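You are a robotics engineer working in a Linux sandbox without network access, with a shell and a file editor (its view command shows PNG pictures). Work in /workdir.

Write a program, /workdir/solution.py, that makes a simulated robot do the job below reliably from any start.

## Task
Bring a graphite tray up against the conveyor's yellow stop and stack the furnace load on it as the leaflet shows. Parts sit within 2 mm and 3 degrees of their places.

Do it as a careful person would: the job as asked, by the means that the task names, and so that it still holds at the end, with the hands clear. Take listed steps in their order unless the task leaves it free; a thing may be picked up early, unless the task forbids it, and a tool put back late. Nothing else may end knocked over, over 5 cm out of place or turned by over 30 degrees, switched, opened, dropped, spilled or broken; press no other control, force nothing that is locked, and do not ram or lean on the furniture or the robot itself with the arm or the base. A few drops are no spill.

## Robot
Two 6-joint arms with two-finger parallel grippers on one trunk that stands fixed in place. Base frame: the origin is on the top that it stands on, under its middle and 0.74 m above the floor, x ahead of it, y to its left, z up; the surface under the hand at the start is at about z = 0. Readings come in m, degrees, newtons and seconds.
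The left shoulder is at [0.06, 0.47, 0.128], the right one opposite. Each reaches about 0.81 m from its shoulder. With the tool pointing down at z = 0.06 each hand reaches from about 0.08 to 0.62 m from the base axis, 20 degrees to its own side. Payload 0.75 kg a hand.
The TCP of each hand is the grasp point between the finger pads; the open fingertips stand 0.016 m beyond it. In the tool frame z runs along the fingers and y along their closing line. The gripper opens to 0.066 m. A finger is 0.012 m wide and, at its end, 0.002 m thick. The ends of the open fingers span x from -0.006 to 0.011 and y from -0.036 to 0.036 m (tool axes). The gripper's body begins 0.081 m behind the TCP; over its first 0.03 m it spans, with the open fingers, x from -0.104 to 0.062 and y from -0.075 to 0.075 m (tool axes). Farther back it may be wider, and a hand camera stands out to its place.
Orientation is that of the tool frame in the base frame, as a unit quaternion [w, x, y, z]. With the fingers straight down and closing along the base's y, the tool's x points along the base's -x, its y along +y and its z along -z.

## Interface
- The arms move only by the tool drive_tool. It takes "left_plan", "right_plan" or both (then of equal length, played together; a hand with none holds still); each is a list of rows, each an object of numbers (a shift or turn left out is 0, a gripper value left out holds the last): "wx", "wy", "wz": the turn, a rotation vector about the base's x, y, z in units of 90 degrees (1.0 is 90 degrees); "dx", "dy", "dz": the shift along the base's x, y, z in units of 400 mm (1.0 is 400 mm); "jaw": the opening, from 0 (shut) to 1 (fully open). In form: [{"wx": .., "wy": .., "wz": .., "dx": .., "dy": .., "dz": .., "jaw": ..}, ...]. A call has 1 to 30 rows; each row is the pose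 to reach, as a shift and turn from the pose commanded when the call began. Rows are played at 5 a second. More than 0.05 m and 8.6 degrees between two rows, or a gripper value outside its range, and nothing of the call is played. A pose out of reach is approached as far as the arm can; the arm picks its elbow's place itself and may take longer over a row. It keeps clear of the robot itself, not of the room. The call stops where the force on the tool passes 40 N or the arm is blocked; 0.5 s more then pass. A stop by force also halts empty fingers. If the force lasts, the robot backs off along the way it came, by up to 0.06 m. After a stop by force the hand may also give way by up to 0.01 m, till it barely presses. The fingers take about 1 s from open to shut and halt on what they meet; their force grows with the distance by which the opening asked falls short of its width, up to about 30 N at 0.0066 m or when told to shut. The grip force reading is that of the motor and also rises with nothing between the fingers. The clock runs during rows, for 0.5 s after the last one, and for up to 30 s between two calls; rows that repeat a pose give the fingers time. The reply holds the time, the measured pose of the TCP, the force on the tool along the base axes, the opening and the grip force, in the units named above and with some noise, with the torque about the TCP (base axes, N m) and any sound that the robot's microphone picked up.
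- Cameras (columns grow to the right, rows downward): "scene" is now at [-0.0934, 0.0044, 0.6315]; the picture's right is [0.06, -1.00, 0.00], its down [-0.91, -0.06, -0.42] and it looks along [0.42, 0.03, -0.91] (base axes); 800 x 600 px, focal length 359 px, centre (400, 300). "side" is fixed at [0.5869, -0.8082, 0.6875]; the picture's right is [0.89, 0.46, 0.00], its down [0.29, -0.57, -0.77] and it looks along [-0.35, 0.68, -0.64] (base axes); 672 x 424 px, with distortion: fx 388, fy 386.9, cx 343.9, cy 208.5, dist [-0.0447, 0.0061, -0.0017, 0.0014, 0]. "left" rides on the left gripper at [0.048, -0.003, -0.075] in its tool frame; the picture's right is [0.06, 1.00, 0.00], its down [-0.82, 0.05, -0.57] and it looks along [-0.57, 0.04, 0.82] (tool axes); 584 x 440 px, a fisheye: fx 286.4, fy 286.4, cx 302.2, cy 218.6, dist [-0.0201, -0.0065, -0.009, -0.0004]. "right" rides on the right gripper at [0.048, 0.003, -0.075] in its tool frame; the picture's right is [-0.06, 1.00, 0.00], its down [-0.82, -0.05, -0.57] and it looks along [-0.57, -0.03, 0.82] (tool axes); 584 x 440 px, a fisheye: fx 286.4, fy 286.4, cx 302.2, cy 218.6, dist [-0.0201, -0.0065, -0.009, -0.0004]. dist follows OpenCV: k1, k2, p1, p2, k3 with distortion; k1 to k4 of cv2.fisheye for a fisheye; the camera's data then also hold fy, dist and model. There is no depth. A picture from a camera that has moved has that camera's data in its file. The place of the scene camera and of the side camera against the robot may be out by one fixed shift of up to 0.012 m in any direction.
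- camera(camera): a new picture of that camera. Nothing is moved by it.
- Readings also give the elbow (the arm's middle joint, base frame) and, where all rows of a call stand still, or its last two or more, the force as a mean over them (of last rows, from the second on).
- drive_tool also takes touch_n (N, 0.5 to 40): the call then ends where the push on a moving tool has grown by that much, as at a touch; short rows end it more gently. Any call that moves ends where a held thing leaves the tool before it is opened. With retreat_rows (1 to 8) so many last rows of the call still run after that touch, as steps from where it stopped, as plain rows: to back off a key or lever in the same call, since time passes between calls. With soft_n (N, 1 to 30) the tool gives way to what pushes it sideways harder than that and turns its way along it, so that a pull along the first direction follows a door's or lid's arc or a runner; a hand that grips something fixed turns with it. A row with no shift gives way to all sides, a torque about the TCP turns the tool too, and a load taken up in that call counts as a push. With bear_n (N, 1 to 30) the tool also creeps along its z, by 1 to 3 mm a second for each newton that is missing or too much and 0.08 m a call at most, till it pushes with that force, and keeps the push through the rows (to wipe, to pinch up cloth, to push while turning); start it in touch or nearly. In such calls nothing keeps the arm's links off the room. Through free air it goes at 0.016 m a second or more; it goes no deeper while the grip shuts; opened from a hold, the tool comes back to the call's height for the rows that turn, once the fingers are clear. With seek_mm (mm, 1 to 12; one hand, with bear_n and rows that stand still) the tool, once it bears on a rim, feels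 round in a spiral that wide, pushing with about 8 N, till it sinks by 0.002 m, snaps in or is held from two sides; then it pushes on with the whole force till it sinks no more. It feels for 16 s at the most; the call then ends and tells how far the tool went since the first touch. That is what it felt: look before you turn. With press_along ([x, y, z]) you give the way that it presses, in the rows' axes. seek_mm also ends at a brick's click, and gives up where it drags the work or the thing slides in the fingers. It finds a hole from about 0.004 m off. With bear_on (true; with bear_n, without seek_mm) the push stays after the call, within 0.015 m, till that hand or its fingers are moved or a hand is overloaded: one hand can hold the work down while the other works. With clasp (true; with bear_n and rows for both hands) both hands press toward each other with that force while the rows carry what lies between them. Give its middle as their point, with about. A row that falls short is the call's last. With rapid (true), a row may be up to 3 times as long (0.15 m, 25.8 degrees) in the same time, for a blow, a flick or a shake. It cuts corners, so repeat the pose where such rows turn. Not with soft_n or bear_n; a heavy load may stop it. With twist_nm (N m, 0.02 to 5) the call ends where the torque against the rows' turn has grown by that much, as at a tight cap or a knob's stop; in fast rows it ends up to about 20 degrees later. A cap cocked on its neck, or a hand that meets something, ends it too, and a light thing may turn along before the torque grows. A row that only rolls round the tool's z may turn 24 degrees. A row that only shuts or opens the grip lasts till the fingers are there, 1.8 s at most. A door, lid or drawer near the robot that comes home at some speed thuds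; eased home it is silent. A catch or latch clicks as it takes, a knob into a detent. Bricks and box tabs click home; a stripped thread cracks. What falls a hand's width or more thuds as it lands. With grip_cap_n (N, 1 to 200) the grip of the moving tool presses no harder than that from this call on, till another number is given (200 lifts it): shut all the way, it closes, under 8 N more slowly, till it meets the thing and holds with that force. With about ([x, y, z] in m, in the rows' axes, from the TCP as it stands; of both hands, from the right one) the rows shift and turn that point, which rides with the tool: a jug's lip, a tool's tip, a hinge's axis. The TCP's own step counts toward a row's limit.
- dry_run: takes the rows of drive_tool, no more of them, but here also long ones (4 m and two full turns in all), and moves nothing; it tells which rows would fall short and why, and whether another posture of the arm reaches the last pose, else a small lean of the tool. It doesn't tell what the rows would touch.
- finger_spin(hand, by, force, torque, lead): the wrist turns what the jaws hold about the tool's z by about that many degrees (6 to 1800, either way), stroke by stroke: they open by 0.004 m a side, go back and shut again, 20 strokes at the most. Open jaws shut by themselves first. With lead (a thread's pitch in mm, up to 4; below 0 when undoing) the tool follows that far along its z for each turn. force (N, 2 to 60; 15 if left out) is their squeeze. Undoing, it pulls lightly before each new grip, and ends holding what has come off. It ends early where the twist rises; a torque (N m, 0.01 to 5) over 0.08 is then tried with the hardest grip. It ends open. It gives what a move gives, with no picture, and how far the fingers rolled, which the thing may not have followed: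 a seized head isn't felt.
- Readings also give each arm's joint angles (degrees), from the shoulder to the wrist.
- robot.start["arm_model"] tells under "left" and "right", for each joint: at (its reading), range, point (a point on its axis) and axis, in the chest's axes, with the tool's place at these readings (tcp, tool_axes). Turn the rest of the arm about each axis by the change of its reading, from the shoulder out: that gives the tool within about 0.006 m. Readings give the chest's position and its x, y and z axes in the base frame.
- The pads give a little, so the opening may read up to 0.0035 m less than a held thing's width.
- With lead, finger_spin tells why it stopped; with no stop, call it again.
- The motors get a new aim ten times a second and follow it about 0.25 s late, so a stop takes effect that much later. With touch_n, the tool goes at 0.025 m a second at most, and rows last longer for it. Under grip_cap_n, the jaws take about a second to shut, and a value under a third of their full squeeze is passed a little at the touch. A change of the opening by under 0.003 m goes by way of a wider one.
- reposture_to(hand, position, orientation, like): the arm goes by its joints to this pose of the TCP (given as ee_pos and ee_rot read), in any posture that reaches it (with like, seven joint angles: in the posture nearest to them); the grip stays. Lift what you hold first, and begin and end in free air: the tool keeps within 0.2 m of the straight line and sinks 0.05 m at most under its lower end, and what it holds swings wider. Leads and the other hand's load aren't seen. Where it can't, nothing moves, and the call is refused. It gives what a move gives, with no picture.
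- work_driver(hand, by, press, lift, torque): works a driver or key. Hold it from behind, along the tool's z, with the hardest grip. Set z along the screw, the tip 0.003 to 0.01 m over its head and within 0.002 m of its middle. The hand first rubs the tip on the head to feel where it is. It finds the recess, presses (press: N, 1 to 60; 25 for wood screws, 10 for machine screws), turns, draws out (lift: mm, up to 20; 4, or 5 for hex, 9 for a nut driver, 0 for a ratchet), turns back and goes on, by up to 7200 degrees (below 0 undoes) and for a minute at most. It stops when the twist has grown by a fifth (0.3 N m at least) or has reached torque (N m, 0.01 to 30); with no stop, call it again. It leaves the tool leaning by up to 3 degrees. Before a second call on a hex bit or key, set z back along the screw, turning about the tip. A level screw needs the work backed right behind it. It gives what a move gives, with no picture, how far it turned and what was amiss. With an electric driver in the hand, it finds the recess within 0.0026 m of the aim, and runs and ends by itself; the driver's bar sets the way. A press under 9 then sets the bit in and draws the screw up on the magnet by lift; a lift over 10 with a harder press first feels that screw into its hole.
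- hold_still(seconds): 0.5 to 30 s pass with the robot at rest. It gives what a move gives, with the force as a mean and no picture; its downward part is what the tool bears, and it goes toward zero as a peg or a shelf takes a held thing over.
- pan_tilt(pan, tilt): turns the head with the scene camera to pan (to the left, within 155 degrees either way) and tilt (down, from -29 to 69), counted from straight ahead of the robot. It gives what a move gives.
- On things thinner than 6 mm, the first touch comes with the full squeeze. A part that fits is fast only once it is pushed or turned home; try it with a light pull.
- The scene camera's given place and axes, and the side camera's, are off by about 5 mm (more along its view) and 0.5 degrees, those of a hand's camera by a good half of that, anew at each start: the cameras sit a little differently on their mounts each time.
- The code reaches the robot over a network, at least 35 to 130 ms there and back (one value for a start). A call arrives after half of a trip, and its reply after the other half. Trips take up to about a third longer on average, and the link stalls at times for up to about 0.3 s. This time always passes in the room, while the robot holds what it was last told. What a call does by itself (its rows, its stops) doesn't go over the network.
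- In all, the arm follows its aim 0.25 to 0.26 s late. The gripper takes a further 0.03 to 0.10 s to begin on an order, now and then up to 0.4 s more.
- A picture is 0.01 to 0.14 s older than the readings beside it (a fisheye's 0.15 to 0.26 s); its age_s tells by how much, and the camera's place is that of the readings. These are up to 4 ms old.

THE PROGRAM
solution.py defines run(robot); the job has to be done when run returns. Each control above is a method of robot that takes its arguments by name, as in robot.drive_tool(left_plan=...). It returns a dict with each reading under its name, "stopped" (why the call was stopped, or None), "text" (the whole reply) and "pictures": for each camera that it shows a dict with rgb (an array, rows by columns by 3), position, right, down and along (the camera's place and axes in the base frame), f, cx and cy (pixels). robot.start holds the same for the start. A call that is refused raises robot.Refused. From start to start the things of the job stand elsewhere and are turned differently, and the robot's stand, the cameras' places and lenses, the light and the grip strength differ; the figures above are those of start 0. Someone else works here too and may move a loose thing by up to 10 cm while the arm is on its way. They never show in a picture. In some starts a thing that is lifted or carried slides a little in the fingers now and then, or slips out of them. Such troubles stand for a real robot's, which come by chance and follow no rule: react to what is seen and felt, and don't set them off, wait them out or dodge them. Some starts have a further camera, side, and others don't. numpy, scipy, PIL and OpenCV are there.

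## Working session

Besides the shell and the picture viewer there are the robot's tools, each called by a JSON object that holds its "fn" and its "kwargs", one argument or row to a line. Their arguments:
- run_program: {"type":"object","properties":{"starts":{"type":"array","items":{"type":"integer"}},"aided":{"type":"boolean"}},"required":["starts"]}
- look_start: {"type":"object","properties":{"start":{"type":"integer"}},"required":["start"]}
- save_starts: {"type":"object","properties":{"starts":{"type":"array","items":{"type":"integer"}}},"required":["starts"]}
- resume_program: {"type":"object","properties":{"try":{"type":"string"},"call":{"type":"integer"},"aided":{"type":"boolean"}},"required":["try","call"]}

Start 0 reads:
t: 0.0
left_ee_pos: [0.287, 0.0234, 0.2373]
left_ee_rot: [-0.003, 0.003, 1.0, 0.007]
left_ft_force: [-1.3, -0.1, 0.3]
left_moment: [-0.01, 0.0, -0.01]
left_grip_width: 0.0662
left_finger_force: 0.1
left_joint angles: [63.0, 34.9, 0.0, 36.3, 0.0, 109.8, 62.7]
left_elbow: [0.1601, 0.2739, 0.3394]
right_ee_pos: [0.2816, -0.3581, 0.2721]
right_ee_rot: [-0.006, -0.002, 1.0, -0.003]
right_ft_force: [0.6, -0.6, 0.5]
right_moment: [-0.02, -0.01, -0.01]
right_grip_width: 0.0661
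right_finger_force: 0.1
right_joint angles: [26.7, -19.9, 0.0, 102.0, 0.1, 98.7, 26.5]
right_elbow: [0.0205, -0.4895, 0.4292]
chest position: [-0.0, 0.0001, 0.1278]
chest axes: [[1.0, -0.0004, 0.0], [0.0004, 1.0, 0.0], [0.0, 0.0, 1.0]]
head pan, tilt: [3.7, 65.3]
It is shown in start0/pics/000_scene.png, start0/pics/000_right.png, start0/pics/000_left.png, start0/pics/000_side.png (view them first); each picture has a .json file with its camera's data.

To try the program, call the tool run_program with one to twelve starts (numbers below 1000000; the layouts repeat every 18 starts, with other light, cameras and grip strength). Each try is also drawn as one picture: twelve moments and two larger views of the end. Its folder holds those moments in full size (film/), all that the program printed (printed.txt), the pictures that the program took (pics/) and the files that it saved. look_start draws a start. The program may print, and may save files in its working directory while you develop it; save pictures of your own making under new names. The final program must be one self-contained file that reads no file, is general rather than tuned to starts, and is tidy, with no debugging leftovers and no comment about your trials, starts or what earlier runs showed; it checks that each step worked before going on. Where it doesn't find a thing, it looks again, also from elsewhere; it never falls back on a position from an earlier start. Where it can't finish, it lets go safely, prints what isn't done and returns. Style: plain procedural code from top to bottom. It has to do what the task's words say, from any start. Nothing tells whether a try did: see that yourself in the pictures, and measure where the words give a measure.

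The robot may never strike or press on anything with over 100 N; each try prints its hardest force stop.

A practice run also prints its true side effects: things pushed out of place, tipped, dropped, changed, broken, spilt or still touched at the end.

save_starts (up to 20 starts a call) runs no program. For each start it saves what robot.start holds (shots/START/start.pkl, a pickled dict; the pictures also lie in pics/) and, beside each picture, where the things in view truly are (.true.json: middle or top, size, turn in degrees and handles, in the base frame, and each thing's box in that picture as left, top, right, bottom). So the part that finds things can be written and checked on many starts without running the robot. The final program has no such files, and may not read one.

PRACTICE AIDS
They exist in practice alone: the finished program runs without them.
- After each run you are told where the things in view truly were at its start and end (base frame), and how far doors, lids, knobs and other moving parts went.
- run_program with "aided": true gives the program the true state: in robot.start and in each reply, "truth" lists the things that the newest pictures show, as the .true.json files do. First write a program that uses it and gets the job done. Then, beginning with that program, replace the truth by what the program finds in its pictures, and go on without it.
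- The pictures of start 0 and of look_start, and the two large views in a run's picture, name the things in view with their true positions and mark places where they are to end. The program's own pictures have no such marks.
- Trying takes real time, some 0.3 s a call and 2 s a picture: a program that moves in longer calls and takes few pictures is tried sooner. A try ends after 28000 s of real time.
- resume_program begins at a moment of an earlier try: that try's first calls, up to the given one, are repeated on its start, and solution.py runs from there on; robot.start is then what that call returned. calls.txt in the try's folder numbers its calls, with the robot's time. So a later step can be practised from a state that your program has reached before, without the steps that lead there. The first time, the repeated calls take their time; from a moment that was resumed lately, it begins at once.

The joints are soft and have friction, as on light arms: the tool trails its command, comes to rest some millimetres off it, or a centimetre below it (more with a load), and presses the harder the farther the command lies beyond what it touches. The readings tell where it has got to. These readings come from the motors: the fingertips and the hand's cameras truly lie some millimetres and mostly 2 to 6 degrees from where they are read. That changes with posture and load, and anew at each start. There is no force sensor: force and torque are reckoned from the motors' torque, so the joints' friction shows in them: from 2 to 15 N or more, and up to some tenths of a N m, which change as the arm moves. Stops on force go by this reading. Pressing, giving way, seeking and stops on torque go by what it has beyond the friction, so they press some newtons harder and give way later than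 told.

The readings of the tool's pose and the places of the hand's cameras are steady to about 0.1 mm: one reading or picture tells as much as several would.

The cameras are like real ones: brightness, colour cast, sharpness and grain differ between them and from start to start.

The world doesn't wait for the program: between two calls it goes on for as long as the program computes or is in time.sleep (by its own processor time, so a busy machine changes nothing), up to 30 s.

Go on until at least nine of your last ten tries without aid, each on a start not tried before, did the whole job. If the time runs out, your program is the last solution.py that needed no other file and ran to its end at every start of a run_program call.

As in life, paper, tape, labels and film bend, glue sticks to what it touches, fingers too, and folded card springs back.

```bash
cd /workdir; ls -laR . | head -50; cat start0/pics/*.json; nproc; free -g; python3 -c "import numpy, scipy, cv2, PIL; print(numpy.__version__, scipy.__version__, cv2.__version__, PIL.__version__)"; python3 --version
```

```text
.:
total 16
drwxr-xr-x  4 agent agent 4096 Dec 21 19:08 .
drwxr-xr-x 22 root  root  4096 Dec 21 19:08 ..
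drwxr-xr-x  2 agent agent 4096 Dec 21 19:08 pics
drwxr-xr-x  3 agent agent 4096 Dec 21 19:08 start0

./pics:
total 8
drwxr-xr-x 2 agent agent 4096 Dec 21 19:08 .
drwxr-xr-x 4 agent agent 4096 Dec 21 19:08 ..

./start0:
total 12
drwxr-xr-x 3 agent agent 4096 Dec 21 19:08 .
drwxr-xr-x 4 agent agent 4096 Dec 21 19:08 ..
drwxr-xr-x 2 agent agent 4096 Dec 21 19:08 pics

./start0/pics:
total 1604
drwxr-xr-x 2 agent agent   4096 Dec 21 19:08 .
drwxr-xr-x 3 agent agent   4096 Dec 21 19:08 ..
-rw-r--r-- 1 agent agent    275 Jan  1  1970 000_left.json
-rw-r--r-- 1 agent agent 339386 Jan  1  1970 000_left.png
-rw-r--r-- 1 agent agent    278 Jan  1  1970 000_right.json
-rw-r--r-- 1 agent agent 316487 Jan  1  1970 000_right.png
-rw-r--r-- 1 agent agent    198 Jan  1  1970 000_scene.json
-rw-r--r-- 1 agent agent 573742 Jan  1  1970 000_scene.png
-rw-r--r-- 1 agent agent    277 Jan  1  1970 000_side.json
-rw-r--r-- 1 agent agent 377717 Jan  1  1970 000_side.png
{"position": [0.2399, 0.0187, 0.3134], "right": [-0.053, 0.9985, 0.0158], "down": [0.8202, 0.0346, 0.5711], "along": [0.5697, 0.0431, -0.8207], "f": 286.4, "cx": 302.2, "cy": 218.6, "fy": 286.4, "dist": [-0.0201, -0.0065, -0.009, -0.0004], "model": "fisheye", "age_s": 0.176}{"position": [0.2346, -0.3553, 0.347], "right": [0.0569, 0.9984, -0.0041], "down": [0.8226, -0.0445, 0.5668], "along": [0.5657, -0.0357, -0.8239], "f": 286.4, "cx": 302.2, "cy": 218.6, "fy": 286.4, "dist": [-0.0201, -0.0065, -0.009, -0.0004], "model": "fisheye", "age_s": 0.208}{"position": [-0.0934, 0.0044, 0.6315], "right": [0.0646, -0.9979, 0.0], "down": [-0.9068, -0.0587, -0.4175], "along": [0.4166, 0.027, -0.9087], "f": 358.9, "cx": 400.0, "cy": 300.0, "age_s": 0.045}{"position": [0.5869, -0.8082, 0.6875], "right": [0.8897, 0.4566, 0.0], "down": [0.2923,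 -0.5695, -0.7682], "along": [-0.3508, 0.6835, -0.6402], "f": 388.0, "cx": 343.9, "cy": 208.5, "fy": 386.9, "dist": [-0.0447, 0.0061, -0.0017, 0.0014, 0], "model": "radial", "age_s": 0.093}2
               total        used        free      shared  buff/cache   available
Mem:               3           0           3           0           0           3
Swap:              0           0           0
2.3.5 1.16.1 4.12.0 12.3.0
Python 3.13.15
```

View /workdir/start0/pics/000_scene.png

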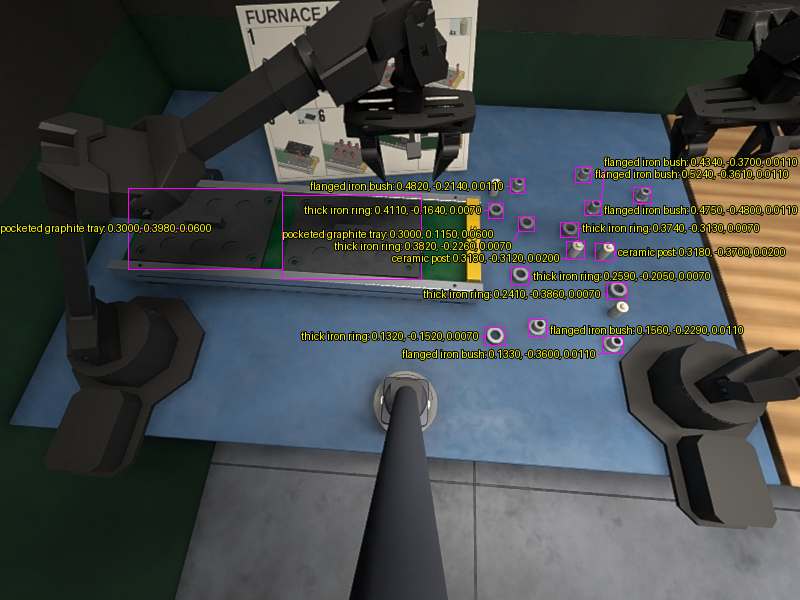

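View /workdir/start0/pics/000_right.png

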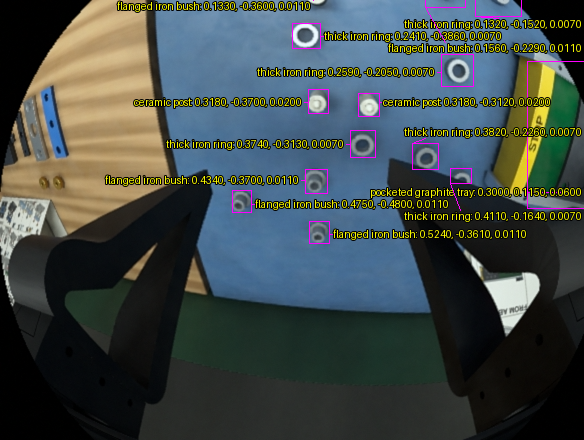

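View /workdir/start0/pics/000_left.png

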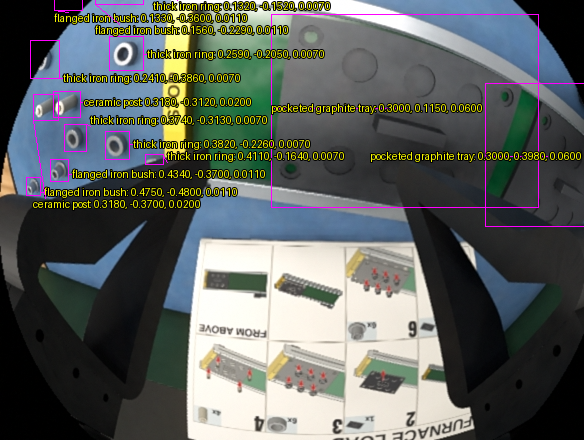

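View /workdir/start0/pics/000_side.png

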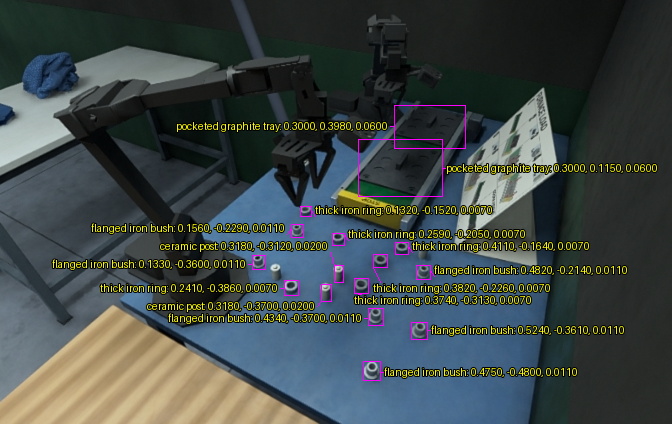

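{"fn": "save_starts", "kwargs": {
  "starts": [0,1,2,3,4,5,6,7,8,9,10,11,12,13,14,15,16,17]
}}

```text
shots/0: start.pkl, pics/000_scene.true.json, pics/000_right.true.json, pics/000_left.true.json, pics/000_side.true.json
shots/1: start.pkl, pics/000_scene.true.json, pics/000_right.true.json, pics/000_left.true.json, pics/000_side.true.json
shots/2: start.pkl, pics/000_scene.true.json, pics/000_right.true.json, pics/000_left.true.json, pics/000_side.true.json
shots/3: start.pkl, pics/000_scene.true.json, pics/000_right.true.json, pics/000_left.true.json, pics/000_side.true.json
shots/4: start.pkl, pics/000_scene.true.json, pics/000_right.true.json, pics/000_left.true.json, pics/000_side.true.json
shots/5: start.pkl, pics/000_scene.true.json, pics/000_right.true.json, pics/000_left.true.json, pics/000_side.true.json
shots/6: start.pkl, pics/000_scene.true.json, pics/000_right.true.json, pics/000_left.true.json, pics/000_side.true.json
shots/7: start.pkl, pics/000_scene.true.json, pics/000_right.true.json, pics/000_left.true.json, pics/000_side.true.json
shots/8: start.pkl, pics/000_scene.true.json, pics/000_right.true.json, pics/000_left.true.json, pics/000_side.true.json
shots/9: start.pkl, pics/000_scene.true.json, pics/000_right.true.json, pics/000_left.true.json, pics/000_side.true.json
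shots/10: start.pkl, pics/000_scene.true.json, pics/000_right.true.json, pics/000_left.true.json, pics/000_side.true.json
shots/11: start.pkl, pics/000_scene.true.json, pics/000_right.true.json, pics/000_left.true.json, pics/000_side.true.json
shots/12: start.pkl, pics/000_scene.true.json, pics/000_right.true.json, pics/000_left.true.json, pics/000_side.true.json
shots/13: start.pkl, pics/000_scene.true.json, pics/000_right.true.json, pics/000_left.true.json, pics/000_side.true.json
shots/14: start.pkl, pics/000_scene.true.json, pics/000_right.true.json, pics/000_left.true.json, pics/000_side.true.json
shots/15: start.pkl, pics/000_scene.true.json, pics/000_right.true.json, pics/000_left.true.json, pics/000_side.true.json
shots/16: start.pkl, pics/000_scene.true.json, pics/000_right.true.json, pics/000_left.true.json, pics/000_side.true.json
shots/17: start.pkl, pics/000_scene.true.json, pics/000_right.true.json, pics/000_left.true.json, pics/000_side.true.json
```

```bash
cd /workdir; ls -R shots/0; cat shots/0/pics/000_scene.true.json; echo; python3 -c "
import pickle
d=pickle.load(open('shots/0/start.pkl','rb'))
for k,v in d.items():
    if k=='pictures':
        for c,p in v.items(): print(c,{kk:(vv if kk!='rgb' else vv.shape) for kk,vv in p.items()})
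    else: print(k,':',v)
"
```

```text
shots/0:
pics
start.pkl

shots/0/pics:
000_left.json
000_left.png
000_left.true.json
000_right.json
000_right.png
000_right.true.json
000_scene.json
000_scene.png
000_scene.true.json
000_side.json
000_side.png
000_side.true.json
{"time_s": 0.0, "things": [{"name": "pocketed graphite tray", "centre": [0.3, 0.115, 0.06], "size": [0.245, 0.17, 0.027], "yaw": -89.0, "tilt": 0, "foot_top_z": [0.046, 0.073], "handles": [[0.3, 0.115, 0.064]], "box": [282, 195, 421, 279]}, {"name": "pocketed graphite tray", "centre": [0.3, 0.398, 0.06], "size": [0.245, 0.17, 0.027], "yaw": -91.0, "tilt": 0, "foot_top_z": [0.046, 0.073], "handles": [[0.3, 0.398, 0.064]], "box": [128, 188, 282, 269]}, {"name": "thick iron ring", "centre": [0.259, -0.205, 0.007], "size": [0.03, 0.03, 0.014], "yaw": -65.0, "tilt": 0, "foot_top_z": [0.0, 0.014], "box": [511, 267, 529, 284]}, {"name": "flanged iron bush", "centre": [0.482, -0.214, 0.011], "size": [0.03, 0.03, 0.022], "yaw": -36.0, "tilt": 0, "foot_top_z": [0.0, 0.022], "box": [510, 178, 524, 193]}, {"name": "thick iron ring", "centre": [0.132, -0.152, 0.007], "size": [0.03, 0.03, 0.014], "yaw": 174.0, "tilt": 0, "foot_top_z": [0.0, 0.014], "box": [485, 327, 504, 345]}, {"name": "flanged iron bush", "centre": [0.133, -0.36, 0.011], "size": [0.03, 0.03, 0.022], "yaw": 28.0, "tilt": 0, "foot_top_z": [0.0, 0.022], "box": [602, 336, 623, 353]}, {"name": "thick iron ring", "centre": [0.241, -0.386, 0.007], "size": [0.03, 0.03, 0.014], "yaw": -3.0, "tilt": 0, "foot_top_z": [0.0, 0.014], "box": [607, 282, 627, 299]}, {"name": "flanged iron bush", "centre": [0.524, -0.361, 0.011], "size": [0.03, 0.03, 0.022], "yaw": 65.0, "tilt": 0, "foot_top_z": [0.0, 0.022], "box": [575, 167, 591, 182]}, {"name": "thick iron ring", "centre":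 [0.382, -0.226, 0.007], "size": [0.03, 0.03, 0.014], "yaw": 37.0, "tilt": 0, "foot_top_z": [0.0, 0.014], "box": [518, 216, 534, 231]}, {"name": "flanged iron bush", "centre": [0.475, -0.48, 0.011], "size": [0.03, 0.03, 0.022], "yaw": -104.0, "tilt": 0, "foot_top_z": [0.0, 0.022], "box": [633, 187, 651, 203]}, {"name": "thick iron ring", "centre": [0.411, -0.164, 0.007], "size": [0.03, 0.03, 0.014], "yaw": 154.0, "tilt": 0, "foot_top_z": [0.0, 0.014], "box": [488, 203, 503, 218]}, {"name": "flanged iron bush", "centre": [0.156, -0.229, 0.011], "size": [0.03, 0.03, 0.022], "yaw": -54.0, "tilt": 0, "foot_top_z": [0.0, 0.022], "box": [528, 319, 546, 336]}, {"name": "thick iron ring", "centre": [0.374, -0.313, 0.007], "size": [0.03, 0.03, 0.014], "yaw": 77.0, "tilt": 0, "foot_top_z": [0.0, 0.014], "box": [560, 222, 578, 237]}, {"name": "flanged iron bush", "centre": [0.434, -0.37, 0.011], "size": [0.03, 0.03, 0.022], "yaw": -7.0, "tilt": 0, "foot_top_z": [0.0, 0.022], "box": [584, 200, 601, 215]}, {"name": "ceramic post", "centre": [0.318, -0.312, 0.02], "size": [0.02, 0.02, 0.04], "yaw": -16.0, "tilt": 0, "foot_top_z": [0.0, 0.041], "box": [566, 241, 584, 259]}, {"name": "ceramic post", "centre": [0.318, -0.37, 0.02], "size": [0.02, 0.02, 0.04], "yaw": -54.0, "tilt": 0, "foot_top_z": [0.0, 0.041], "box": [595, 243, 614, 260]}]}
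stopped : None
text : t: 0.0
left_ee_pos: [0.287, 0.0234, 0.2373]
left_ee_rot: [-0.003, 0.003, 1.0, 0.007]
left_ft_force: [-1.3, -0.1, 0.3]
left_moment: [-0.01, 0.0, -0.01]
left_grip_width: 0.0662
left_finger_force: 0.1
left_joint angles: [63.0, 34.9, 0.0, 36.3, 0.0, 109.8, 62.7]
left_elbow: [0.1601, 0.2739, 0.3394]
right_ee_pos: [0.2816, -0.3581, 0.2721]
right_ee_rot: [-0.006, -0.002, 1.0, -0.003]
right_ft_force: [0.6, -0.6, 0.5]
right_moment: [-0.02, -0.01, -0.01]
right_grip_width: 0.0661
right_finger_force: 0.1
right_joint angles: [26.7, -19.9, 0.0, 102.0, 0.1, 98.7, 26.5]
right_elbow: [0.0205, -0.4895, 0.4292]
chest position: [-0.0, 0.0001, 0.1278]
chest axes: [[1.0, -0.0004, 0.0], [0.0004, 1.0, 0.0], [0.0, 0.0, 1.0]]
head pan, tilt: [3.7, 65.3]
t : 0.0
left_ee_pos : [0.287, 0.0234, 0.2373]
left_ee_rot : [-0.003, 0.003, 1.0, 0.007]
left_ft_force : [-1.3, -0.1, 0.3]
left_moment : [-0.01, 0.0, -0.01]
left_grip_width : 0.0662
left_finger_force : 0.1
left_joint angles : [63.0, 34.9, 0.0, 36.3, 0.0, 109.8, 62.7]
left_elbow : [0.1601, 0.2739, 0.3394]
right_ee_pos : [0.2816, -0.3581, 0.2721]
right_ee_rot : [-0.006, -0.002, 1.0, -0.003]
right_ft_force : [0.6, -0.6, 0.5]
right_moment : [-0.02, -0.01, -0.01]
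right_grip_width : 0.0661
right_finger_force : 0.1
right_joint angles : [26.7, -19.9, 0.0, 102.0, 0.1, 98.7, 26.5]
right_elbow : [0.0205, -0.4895, 0.4292]
chest position : [-0.0, 0.0001, 0.1278]
chest axes : [[1.0, -0.0004, 0.0], [0.0004, 1.0, 0.0], [0.0, 0.0, 1.0]]
head pan, tilt : [3.7, 65.3]
scene {'position': array([-0.0934,  0.0044,  0.6315]), 'right': array([ 0.0646, -0.9979,  0.    ]), 'down': array([-0.9068, -0.0587, -0.4175]), 'along': array([ 0.4166,  0.027 , -0.9087]), 'f': 358.9, 'cx': 400.0, 'cy': 300.0, 'age_s': 0.045, 'rgb': (600, 800, 3)}
right {'position': array([ 0.2346, -0.3553,  0.347 ]), 'right': array([ 0.0569,  0.9984, -0.0041]), 'down': array([ 0.8226, -0.0445,  0.5668]), 'along': array([ 0.5657, -0.0357, -0.8239]), 'f': 286.4, 'cx': 302.2, 'cy': 218.6, 'fy': 286.4, 'dist': array([-0.0201, -0.0065, -0.009 , -0.0004]), 'model': 'fisheye', 'age_s': 0.208, 'rgb': (440, 584, 3)}
left {'position': array([0.2399, 0.0187, 0.3134]), 'right': array([-0.053 ,  0.9985,  0.0158]), 'down': array([0.8202, 0.0346, 0.5711]), 'along': array([ 0.5697,  0.0431, -0.8207]), 'f': 286.4, 'cx': 302.2, 'cy': 218.6, 'fy': 286.4, 'dist': array([-0.0201, -0.0065, -0.009 , -0.0004]), 'model': 'fisheye', 'age_s': 0.176, 'rgb': (440, 584, 3)}
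side {'position': array([ 0.5869, -0.8082,  0.6875]), 'right': array([0.8897, 0.4566, 0.    ]), 'down': array([ 0.2923, -0.5695, -0.7682]), 'along': array([-0.3508,  0.6835, -0.6402]), 'f': 388.0, 'cx': 343.9, 'cy': 208.5, 'fy': 386.9, 'dist': array([-0.0447,  0.0061, -0.0017,  0.0014,  0.    ]), 'model': 'radial', 'age_s': 0.093, 'rgb': (424, 672, 3)}
arm_model : {'left': {'at': [63.05, 34.87, 0.0, 36.31, 0.04, 109.78, 62.67], 'range': [[-175.0, 175.0], [-104.0, 70.0], [0.0, 0.0], [2.0, 178.0], [-175.0, 175.0], [-105.0, 126.0], [-175.0, 175.0]], 'point': [[0.06, 0.47, -0.048], [0.06, 0.47, 0.0], [0.06, 0.47, 0.0], [0.1599, 0.2736, 0.2121], [0.2457, 0.1048, 0.2766], [0.2886, 0.0204, 0.3089], [0.2877, 0.022, 0.2042]], 'axis': [[0.0, 0.0, -1.0], [0.8914, 0.4533, 0.0], [0.0, 0.0, 0.0], [0.8914, 0.4533, 0.0], [-0.429, 0.8437, -0.3226], [0.8915, 0.4531, -0.0006], [0.0081, -0.0147, 0.9999]], 'slides': [False, False, False, False, False, False, False], 'tcp': [0.287, 0.0234, 0.1092], 'tool_axes': [[-1.0, 0.006, 0.0074], [0.0061, 0.9999, 0.0146], [-0.0073, 0.0147, -0.9999]]}, 'right': {'at': [26.73, -19.89, 0.0, 101.97, 0.1, 98.7, 26.48], 'range': [[-175.0, 175.0], [-104.0, 70.0], [0.0, 0.0], [2.0, 178.0], [-175.0, 175.0], [-105.0, 126.0], [-175.0, 175.0]], 'point': [[0.06, -0.47, -0.048], [0.06, -0.47, 0.0], [0.06, -0.47, 0.0], [0.0189, -0.4907, 0.3024], [0.1958, -0.4016, 0.33], [0.2842, -0.3571, 0.3437], [0.2829, -0.3575, 0.239]], 'axis': [[0.0, 0.0, 1.0], [-0.4498, 0.8931, 0.0], [0.0, 0.0, 0.0], [-0.4498, 0.8931, 0.0], [0.8846, 0.4455, 0.1378], [-0.45, 0.893, 0.0018], [-0.013, -0.0046, -0.9999]], 'slides': [False, False, False, False, False, False, False], 'tcp': [0.2817, -0.358, 0.144], 'tool_axes': [[-0.9999, -0.0038, 0.0122], [-0.0038, 1.0, -0.0045], [-0.0122, -0.0046, -0.9999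]]}}
```

View /workdir/shots/0/pics/000_scene.png

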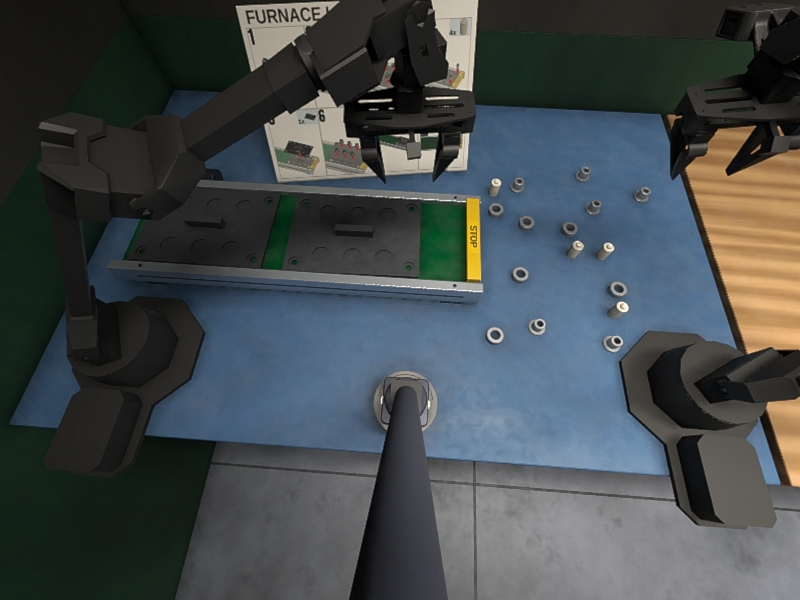

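```bash
cd /workdir; mkdir -p tmp; python3 -c "
import cv2, numpy as np
for g in range(3):
    ims=[]
    for s in range(g*6,g*6+6):
        im=cv2.imread(f'shots/{s}/pics/000_scene.png')[:450]
        cv2.putText(im,str(s),(10,440),0,1,(0,255,255),2)
        ims.append(im)
    m=np.vstack([np.hstack(ims[i*2:i*2+2]) for i in range(3)])
    cv2.imwrite(f'tmp/m{g}.png',m)
"
python3 -c "
import json,pickle
for s in range(18):
    d=pickle.load(open(f'shots/{s}/start.pkl','rb'))
    th={}
    for c in d['pictures']:
        for t in json.load(open(f'shots/{s}/pics/000_{c}.true.json'))['things']:
            th[(t['name'],tuple(t['centre']))]=t
    print(s, list(d['pictures']), d['left_ee_pos'], d['right_ee_pos'], d['chest position'], d['head pan, tilt'], d['pictures']['scene']['position'],d['pictures']['scene']['f'])
    from collections import Counter
    print('   ',Counter(k[0] for k in th))
    for k,t in th.items():
        if 'tray' in k[0]: print('    ',t['centre'],t['yaw'],t['size'],t['foot_top_z'])
"
```

```text
0 ['scene', 'right', 'left', 'side'] [0.287, 0.0234, 0.2373] [0.2816, -0.3581, 0.2721] [-0.0, 0.0001, 0.1278] [3.7, 65.3] [-0.0934  0.0044  0.6315] 358.9
    Counter({'thick iron ring': 6, 'flanged iron bush': 6, 'pocketed graphite tray': 2, 'ceramic post': 2})
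     [0.3, 0.115, 0.06] -89.0 [0.245, 0.17, 0.027] [0.046, 0.073]
     [0.3, 0.398, 0.06] -91.0 [0.245, 0.17, 0.027] [0.046, 0.073]Traceback (most recent call last):
  File "<string>", line 9, in <module>
    print(s, list(d['pictures']), d['left_ee_pos'], d['right_ee_pos'], d['chest position'], d['head pan, tilt'], d['pictures']['scene']['position'],d['pictures']['scene']['f'])
                                                                                            ~^^^^^^^^^^^^^^^^^^
KeyError: 'head pan, tilt'
```

View /workdir/tmp/m0.png

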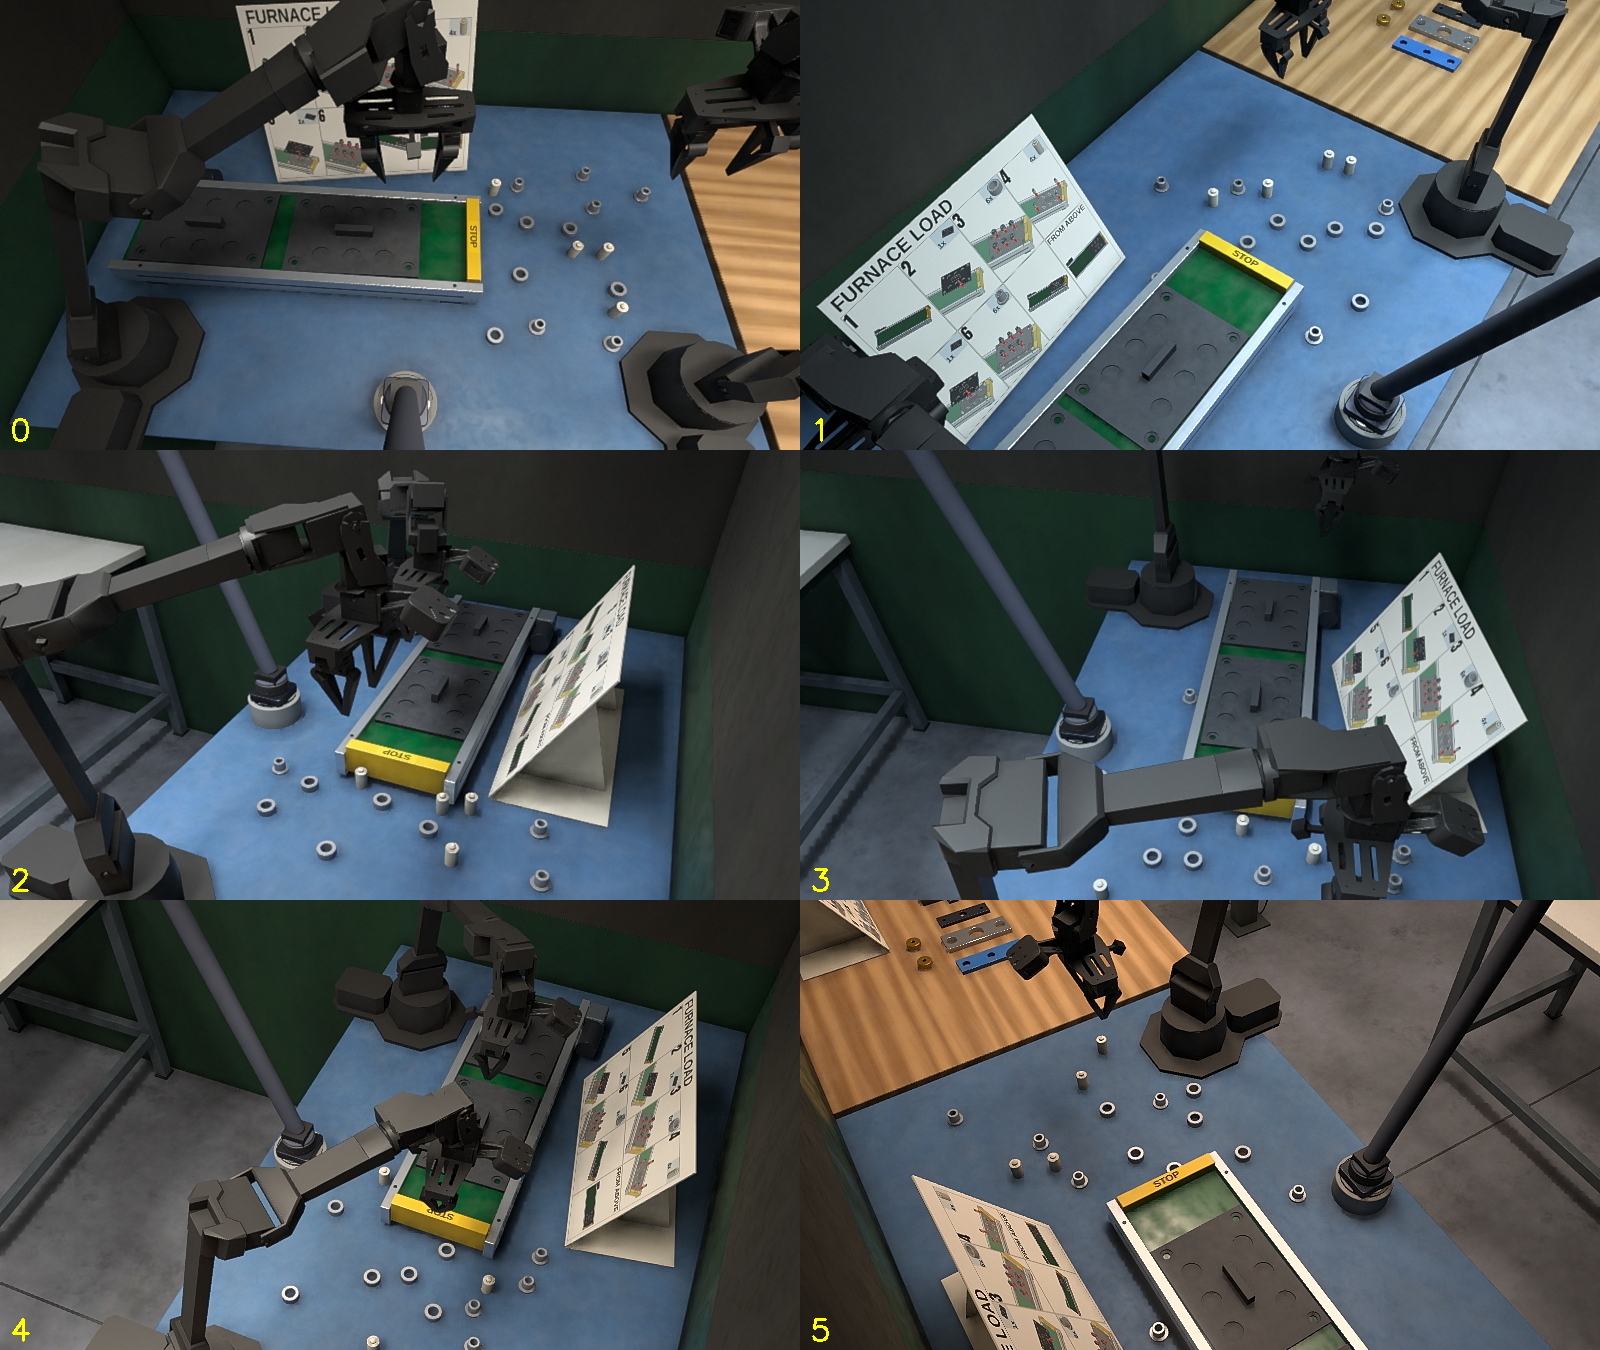

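```bash
cd /workdir; python3 -c "
import json,pickle,numpy as np
from collections import Counter
for s in range(18):
    d=pickle.load(open(f'shots/{s}/start.pkl','rb'))
    th={}
    for c in d['pictures']:
        for t in json.load(open(f'shots/{s}/pics/000_{c}.true.json'))['things']:
            th[(t['name'],tuple(t['centre']))]=t
    print(s, list(d['pictures']), d['left_ee_pos'], d['right_ee_pos'], d.get('chest position'), d.get('head pan, tilt'), d['pictures']['scene']['position'],d['pictures']['scene']['f'],d['pictures']['scene']['rgb'].shape, d['pictures']['scene'].get('dist'))
    print('   ',dict(Counter(k[0] for k in th)), d['arm_model']['left']['point'][0],d['arm_model']['right']['point'][0], d['left_ee_rot'], d['right_ee_rot'])
    for c in ('left','right'):
        p=d['pictures'][c]; print('    ',c,p['f'],p['cx'],p['cy'],p.get('dist'),p['rgb'].shape,p.get('model'))
    for k,t in th.items():
        if 'tray' in k[0]: print('    ',t['centre'],t['yaw'],t['size'],t['foot_top_z'])
"
```

```text
0 ['scene', 'right', 'left', 'side'] [0.287, 0.0234, 0.2373] [0.2816, -0.3581, 0.2721] [-0.0, 0.0001, 0.1278] [3.7, 65.3] [-0.0934  0.0044  0.6315] 358.9 (600, 800, 3) None
    {'pocketed graphite tray': 2, 'thick iron ring': 6, 'flanged iron bush': 6, 'ceramic post': 2} [0.06, 0.47, -0.048] [0.06, -0.47, -0.048] [-0.003, 0.003, 1.0, 0.007] [-0.006, -0.002, 1.0, -0.003]
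     left 286.4 302.2 218.6 [-0.0201 -0.0065 -0.009  -0.0004] (440, 584, 3) fisheye
     right 286.4 302.2 218.6 [-0.0201 -0.0065 -0.009  -0.0004] (440, 584, 3) fisheye
     [0.3, 0.115, 0.06] -89.0 [0.245, 0.17, 0.027] [0.046, 0.073]
     [0.3, 0.398, 0.06] -91.0 [0.245, 0.17, 0.027] [0.046, 0.073]
1 ['scene', 'right', 'left', 'side'] [0.3963, 0.4692, 0.2335] [0.4077, -0.394, 0.2388] [0.0002, 0.0, 0.128] None [-0.049   0.5135  0.9975] 697.5 (600, 800, 3) None
    {'pocketed graphite tray': 2, 'thick iron ring': 6, 'flanged iron bush': 6, 'ceramic post': 2} [0.06, 0.47, -0.048] [0.06, -0.47, -0.048] [-0.007, 0.0, 1.0, 0.001] [-0.007, -0.001, 1.0, 0.0]
     left 286.4 302.2 218.6 [-0.0201 -0.0065 -0.009  -0.0004] (440, 584, 3) fisheye
     right 286.4 302.2 218.6 [-0.0201 -0.0065 -0.009  -0.0004] (440, 584, 3) fisheye
     [0.301, 0.131, 0.06] -90.0 [0.245, 0.17, 0.027] [0.046, 0.073]
     [0.3, 0.398, 0.06] -91.0 [0.245, 0.17, 0.027] [0.046, 0.073]
2 ['scene', 'right', 'left', 'side'] [0.2877, 0.0196, 0.237] [0.3201, -0.2691, 0.296] [0.0003, 0.0, 0.128] None [ 0.5835 -0.8043  0.6867] 592.7 (600, 800, 3) None
    {'pocketed graphite tray': 2, 'thick iron ring': 6, 'flanged iron bush': 6, 'ceramic post': 2} [0.06, 0.47, -0.048] [0.06, -0.47, -0.048] [-0.003, 0.003, 1.0, 0.007] [-0.005, -0.001, 1.0, -0.004]
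     left 286.4 302.2 218.6 [-0.0201 -0.0065 -0.009  -0.0004] (440, 584, 3) fisheye
     right 286.4 302.2 218.6 [-0.0201 -0.0065 -0.009  -0.0004] (440, 584, 3) fisheye
     [0.3, 0.115, 0.06] -89.0 [0.245, 0.17, 0.027] [0.046, 0.073]
     [0.3, 0.398, 0.06] -91.0 [0.245, 0.17, 0.027] [0.046, 0.073]
3 ['scene', 'right', 'left', 'side'] [0.3959, 0.4693, 0.2325] [0.4288, -0.3532, 0.2383] [0.0, 0.0001, 0.1281] None [ 0.3355 -0.7107  0.8341] 595.9 (600, 800, 3) None
    {'pocketed graphite tray': 2, 'thick iron ring': 6, 'flanged iron bush': 6, 'ceramic post': 2} [0.06, 0.47, -0.048] [0.06, -0.47, -0.048] [-0.007, 0.0, 1.0, 0.001] [-0.007, -0.001, 1.0, -0.003]
     left 286.4 302.2 218.6 [-0.0201 -0.0065 -0.009  -0.0004] (440, 584, 3) fisheye
     right 286.4 302.2 218.6 [-0.0201 -0.0065 -0.009  -0.0004] (440, 584, 3) fisheye
     [0.3, 0.115, 0.06] -89.0 [0.245, 0.17, 0.027] [0.046, 0.073]
     [0.3, 0.398, 0.06] -91.0 [0.245, 0.17, 0.027] [0.046, 0.073]
4 ['scene', 'right', 'left', 'side'] [0.3268, 0.1334, 0.2776] [0.3294, -0.126, 0.2375] [0.0, 0.0002, 0.1278] None [ 0.5235 -0.8143  1.2175] 799.3 (600, 800, 3) None
    {'pocketed graphite tray': 2, 'thick iron ring': 6, 'flanged iron bush': 6, 'ceramic post': 2} [0.06, 0.47, -0.048] [0.06, -0.47, -0.048] [-0.005, 0.003, 1.0, 0.007] [-0.005, 0.001, 1.0, -0.006]
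     left 286.4 302.2 218.6 [-0.0201 -0.0065 -0.009  -0.0004] (440, 584, 3) fisheye
     right 286.4 302.2 218.6 [-0.0201 -0.0065 -0.009  -0.0004] (440, 584, 3) fisheye
     [0.3, 0.165, 0.06] -89.0 [0.245, 0.17, 0.027] [0.046, 0.073]
     [0.3, 0.448, 0.06] -91.0 [0.245, 0.17, 0.027] [0.046, 0.073]
5 ['scene', 'right', 'left', 'side'] [0.3966, 0.4707, 0.258] [0.289, -0.3962, 0.2639] [-0.0, 0.0, 0.1279] None [0.6121 0.4554 1.049 ] 711.7 (600, 800, 3) None
    {'pocketed graphite tray': 2, 'thick iron ring': 6, 'flanged iron bush': 6, 'ceramic post': 2} [0.06, 0.47, -0.048] [0.06, -0.47, -0.048] [-0.006, 0.0, 1.0, -0.001] [-0.006, 0.0, 1.0, -0.001]
     left 286.4 302.2 218.6 [-0.0201 -0.0065 -0.009  -0.0004] (440, 584, 3) fisheye
     right 286.4 302.2 218.6 [-0.0201 -0.0065 -0.009  -0.0004] (440, 584, 3) fisheye
     [0.3, 0.065, 0.06] -89.0 [0.245, 0.17, 0.027] [0.046, 0.073]
     [0.3, 0.348, 0.06] -91.0 [0.245, 0.17, 0.027] [0.046, 0.073]
6 ['scene', 'right', 'left', 'side'] [0.2873, 0.0257, 0.237] [0.3196, -0.3066, 0.3248] [0.0001, 0.0001, 0.1278] None [ 0.5947 -0.9763  0.949 ] 824.2 (600, 800, 3) None
    {'pocketed graphite tray': 2, 'thick iron ring': 6, 'flanged iron bush': 6, 'ceramic post': 2} [0.06, 0.47, -0.048] [0.06, -0.47, -0.048] [-0.004, 0.003, 1.0, 0.007] [-0.005, 0.0, 1.0, -0.004]
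     left 286.4 302.2 218.6 [-0.0201 -0.0065 -0.009  -0.0004] (440, 584, 3) fisheye
     right 286.4 302.2 218.6 [-0.0201 -0.0065 -0.009  -0.0004] (440, 584, 3) fisheye
     [0.3, 0.165, 0.06] -89.0 [0.245, 0.17, 0.027] [0.046, 0.073]
     [0.3, 0.448, 0.06] -91.0 [0.245, 0.17, 0.027] [0.046, 0.073]
7 ['scene', 'right', 'left', 'side'] [0.3965, 0.4693, 0.2667] [0.3876, -0.4387, 0.2722] [0.0001, 0.0001, 0.1281] None [-0.2344 -0.4642  0.9262] 608.8 (600, 800, 3) None
    {'pocketed graphite tray': 2, 'thick iron ring': 6, 'flanged iron bush': 6, 'ceramic post': 2} [0.06, 0.47, -0.048] [0.06, -0.47, -0.048] [-0.007, 0.001, 1.0, 0.001] [-0.006, 0.001, 1.0, -0.003]
     left 286.4 302.2 218.6 [-0.0201 -0.0065 -0.009  -0.0004] (440, 584, 3) fisheye
     right 286.4 302.2 218.6 [-0.0201 -0.0065 -0.009  -0.0004] (440, 584, 3) fisheye
     [0.3, 0.115, 0.06] -89.0 [0.245, 0.17, 0.027] [0.046, 0.073]
     [0.3, 0.398, 0.06] -91.0 [0.245, 0.17, 0.027] [0.046, 0.073]
8 ['scene', 'right', 'left', 'side'] [0.2831, 0.0541, 0.2764] [0.3905, -0.2861, 0.2381] [-0.0, 0.0001, 0.128] None [-0.3723 -0.4577  0.7456] 774.3 (600, 800, 3) None
    {'pocketed graphite tray': 2, 'thick iron ring': 6, 'flanged iron bush': 6, 'ceramic post': 2} [0.06, 0.47, -0.048] [0.06, -0.47, -0.048] [-0.004, 0.004, 1.0, 0.008] [-0.006, -0.001, 1.0, -0.004]
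     left 286.4 302.2 218.6 [-0.0201 -0.0065 -0.009  -0.0004] (440, 584, 3) fisheye
     right 286.4 302.2 218.6 [-0.0201 -0.0065 -0.009  -0.0004] (440, 584, 3) fisheye
     [0.3, 0.115, 0.06] -89.0 [0.245, 0.17, 0.027] [0.046, 0.073]
     [0.3, 0.398, 0.06] -91.0 [0.245, 0.17, 0.027] [0.046, 0.073]
9 ['scene', 'right', 'left', 'side'] [0.3968, 0.4706, 0.2716] [0.323, -0.2651, 0.2768] [0.0, -0.0002, 0.1281] None [-0.3915 -0.7242  1.0825] 824.2 (600, 800, 3) None
    {'pocketed graphite tray': 2, 'thick iron ring': 6, 'flanged iron bush': 6, 'ceramic post': 2} [0.06, 0.47, -0.048] [0.06, -0.47, -0.048] [-0.007, 0.001, 1.0, 0.0] [-0.005, -0.002, 1.0, -0.004]
     left 286.4 302.2 218.6 [-0.0201 -0.0065 -0.009  -0.0004] (440, 584, 3) fisheye
     right 286.4 302.2 218.6 [-0.0201 -0.0065 -0.009  -0.0004] (440, 584, 3) fisheye
     [0.3, 0.115, 0.06] -89.0 [0.245, 0.17, 0.027] [0.046, 0.073]
     [0.3, 0.398, 0.06] -91.0 [0.245, 0.17, 0.027] [0.046, 0.073]
10 ['scene', 'right', 'left', 'side'] [0.2882, 0.0165, 0.2365] [0.3376, -0.2458, 0.2387] [0.0, 0.0001, 0.1279] None [-0.6545 -1.1163  1.2672] 824.2 (600, 800, 3) None
    {'pocketed graphite tray': 2, 'thick iron ring': 6, 'flanged iron bush': 6, 'ceramic post': 2} [0.06, 0.47, -0.048] [0.06, -0.47, -0.048] [-0.003, 0.003, 1.0, 0.008] [-0.005, -0.002, 1.0, -0.004]
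     left 286.4 302.2 218.6 [-0.0201 -0.0065 -0.009  -0.0004] (440, 584, 3) fisheye
     right 286.4 302.2 218.6 [-0.0201 -0.0065 -0.009  -0.0004] (440, 584, 3) fisheye
     [0.3, 0.165, 0.06] -89.0 [0.245, 0.17, 0.027] [0.046, 0.073]
     [0.3, 0.448, 0.06] -91.0 [0.245, 0.17, 0.027] [0.046, 0.073]
11 ['scene', 'right', 'left', 'side'] [0.2885, 0.0058, 0.2368] [0.2885, -0.3035, 0.3215] [-0.0001, 0.0, 0.1281] None [ 0.5543 -0.743   0.7979] 540.9 (600, 800, 3) None
    {'pocketed graphite tray': 2, 'thick iron ring': 6, 'flanged iron bush': 6, 'ceramic post': 2} [0.06, 0.47, -0.048] [0.06, -0.47, -0.048] [-0.004, 0.004, 1.0, 0.008] [-0.005, 0.0, 1.0, -0.004]
     left 286.4 302.2 218.6 [-0.0201 -0.0065 -0.009  -0.0004] (440, 584, 3) fisheye
     right 286.4 302.2 218.6 [-0.0201 -0.0065 -0.009  -0.0004] (440, 584, 3) fisheye
     [0.3, 0.115, 0.06] -89.0 [0.245, 0.17, 0.027] [0.046, 0.073]
     [0.3, 0.398, 0.06] -91.0 [0.245, 0.17, 0.027] [0.046, 0.073]
12 ['scene', 'right', 'left', 'side'] [0.3956, 0.4702, 0.2031] [0.2989, -0.4072, 0.35] [-0.0001, 0.0003, 0.128] None [-0.1682  0.4608  1.005 ] 641.1 (600, 800, 3) None
    {'pocketed graphite tray': 2, 'thick iron ring': 6, 'flanged iron bush': 6, 'ceramic post': 2} [0.06, 0.47, -0.048] [0.06, -0.47, -0.048] [-0.007, 0.002, 1.0, 0.002] [-0.005, 0.0, 1.0, -0.002]
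     left 286.4 302.2 218.6 [-0.0201 -0.0065 -0.009  -0.0004] (440, 584, 3) fisheye
     right 286.4 302.2 218.6 [-0.0201 -0.0065 -0.009  -0.0004] (440, 584, 3) fisheye
     [0.3, 0.115, 0.06] -89.0 [0.245, 0.17, 0.027] [0.046, 0.073]
     [0.3, 0.398, 0.06] -91.0 [0.245, 0.17, 0.027] [0.046, 0.073]
13 ['scene', 'right', 'left', 'side'] [0.3007, 0.4694, 0.3157] [0.3548, -0.3986, 0.3202] [0.0, -0.0002, 0.128] None [ 0.4918 -1.295   1.3641] 824.2 (600, 800, 3) None
    {'pocketed graphite tray': 2, 'thick iron ring': 6, 'flanged iron bush': 6, 'ceramic post': 2} [0.06, 0.47, -0.048] [0.06, -0.47, -0.048] [-0.006, 0.0, 1.0, 0.001] [-0.006, 0.001, 1.0, -0.003]
     left 286.4 302.2 218.6 [-0.0201 -0.0065 -0.009  -0.0004] (440, 584, 3) fisheye
     right 286.4 302.2 218.6 [-0.0201 -0.0065 -0.009  -0.0004] (440, 584, 3) fisheye
     [0.3, 0.115, 0.06] -89.0 [0.245, 0.17, 0.027] [0.046, 0.073]
     [0.3, 0.398, 0.06] -91.0 [0.245, 0.17, 0.027] [0.046, 0.073]
14 ['scene', 'right', 'left', 'side'] [0.3968, 0.4694, 0.2686] [0.3837, -0.334, 0.2746] [-0.0001, -0.0001, 0.128] None [ 0.5398 -1.3849  1.1961] 824.2 (600, 800, 3) None
    {'pocketed graphite tray': 2, 'thick iron ring': 6, 'flanged iron bush': 6, 'ceramic post': 2} [0.06, 0.47, -0.048] [0.06, -0.47, -0.048] [-0.008, 0.003, 1.0, 0.002] [-0.008, -0.001, 1.0, -0.002]
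     left 286.4 302.2 218.6 [-0.0201 -0.0065 -0.009  -0.0004] (440, 584, 3) fisheye
     right 286.4 302.2 218.6 [-0.0201 -0.0065 -0.009  -0.0004] (440, 584, 3) fisheye
     [0.302, 0.121, 0.06] -89.0 [0.245, 0.17, 0.027] [0.046, 0.073]
     [0.3, 0.398, 0.06] -91.0 [0.245, 0.17, 0.027] [0.046, 0.073]
15 ['scene', 'right', 'left', 'side'] [0.2865, 0.0319, 0.2652] [0.3023, -0.2884, 0.289] [-0.0001, 0.0001, 0.128] None [ 0.6233 -0.7721  0.7307] 584.5 (600, 800, 3) None
    {'pocketed graphite tray': 2, 'thick iron ring': 6, 'flanged iron bush': 6, 'ceramic post': 2} [0.06, 0.47, -0.048] [0.06, -0.47, -0.048] [-0.004, 0.003, 1.0, 0.007] [-0.005, -0.001, 1.0, -0.004]
     left 286.4 302.2 218.6 [-0.0201 -0.0065 -0.009  -0.0004] (440, 584, 3) fisheye
     right 286.4 302.2 218.6 [-0.0201 -0.0065 -0.009  -0.0004] (440, 584, 3) fisheye
     [0.3, 0.115, 0.06] -89.0 [0.245, 0.17, 0.027] [0.046, 0.073]
     [0.3, 0.398, 0.06] -91.0 [0.245, 0.17, 0.027] [0.046, 0.073]
16 ['scene', 'right', 'left', 'side'] [0.3968, 0.4696, 0.2975] [0.3034, -0.4421, 0.3029] [0.0001, 0.0001, 0.1279] None [ 0.454 -1.073  1.025] 798.6 (600, 800, 3) None
    {'pocketed graphite tray': 2, 'thick iron ring': 6, 'flanged iron bush': 6, 'ceramic post': 2} [0.06, 0.47, -0.048] [0.06, -0.47, -0.048] [-0.007, 0.0, 1.0, 0.001] [-0.004, 0.0, 1.0, -0.002]
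     left 286.4 302.2 218.6 [-0.0201 -0.0065 -0.009  -0.0004] (440, 584, 3) fisheye
     right 286.4 302.2 218.6 [-0.0201 -0.0065 -0.009  -0.0004] (440, 584, 3) fisheye
     [0.3, 0.065, 0.06] -89.0 [0.245, 0.17, 0.027] [0.046, 0.073]
     [0.3, 0.348, 0.06] -91.0 [0.245, 0.17, 0.027] [0.046, 0.073]
17 ['scene', 'right', 'left', 'side'] [0.3966, 0.4704, 0.2596] [0.3111, -0.2794, 0.2645] [0.0001, -0.0001, 0.128] None [ 0.5235 -0.6182  0.9165] 576.2 (600, 800, 3) None
    {'pocketed graphite tray': 2, 'thick iron ring': 6, 'flanged iron bush': 6, 'ceramic post': 2} [0.06, 0.47, -0.048] [0.06, -0.47, -0.048] [-0.006, 0.002, 1.0, 0.001] [-0.004, -0.001, 1.0, -0.004]
     left 286.4 302.2 218.6 [-0.0201 -0.0065 -0.009  -0.0004] (440, 584, 3) fisheye
     right 286.4 302.2 218.6 [-0.0201 -0.0065 -0.009  -0.0004] (440, 584, 3) fisheye
     [0.3, 0.115, 0.06] -89.0 [0.245, 0.17, 0.027] [0.046, 0.073]
     [0.3, 0.398, 0.06] -91.0 [0.245, 0.17, 0.027] [0.046, 0.073]
```

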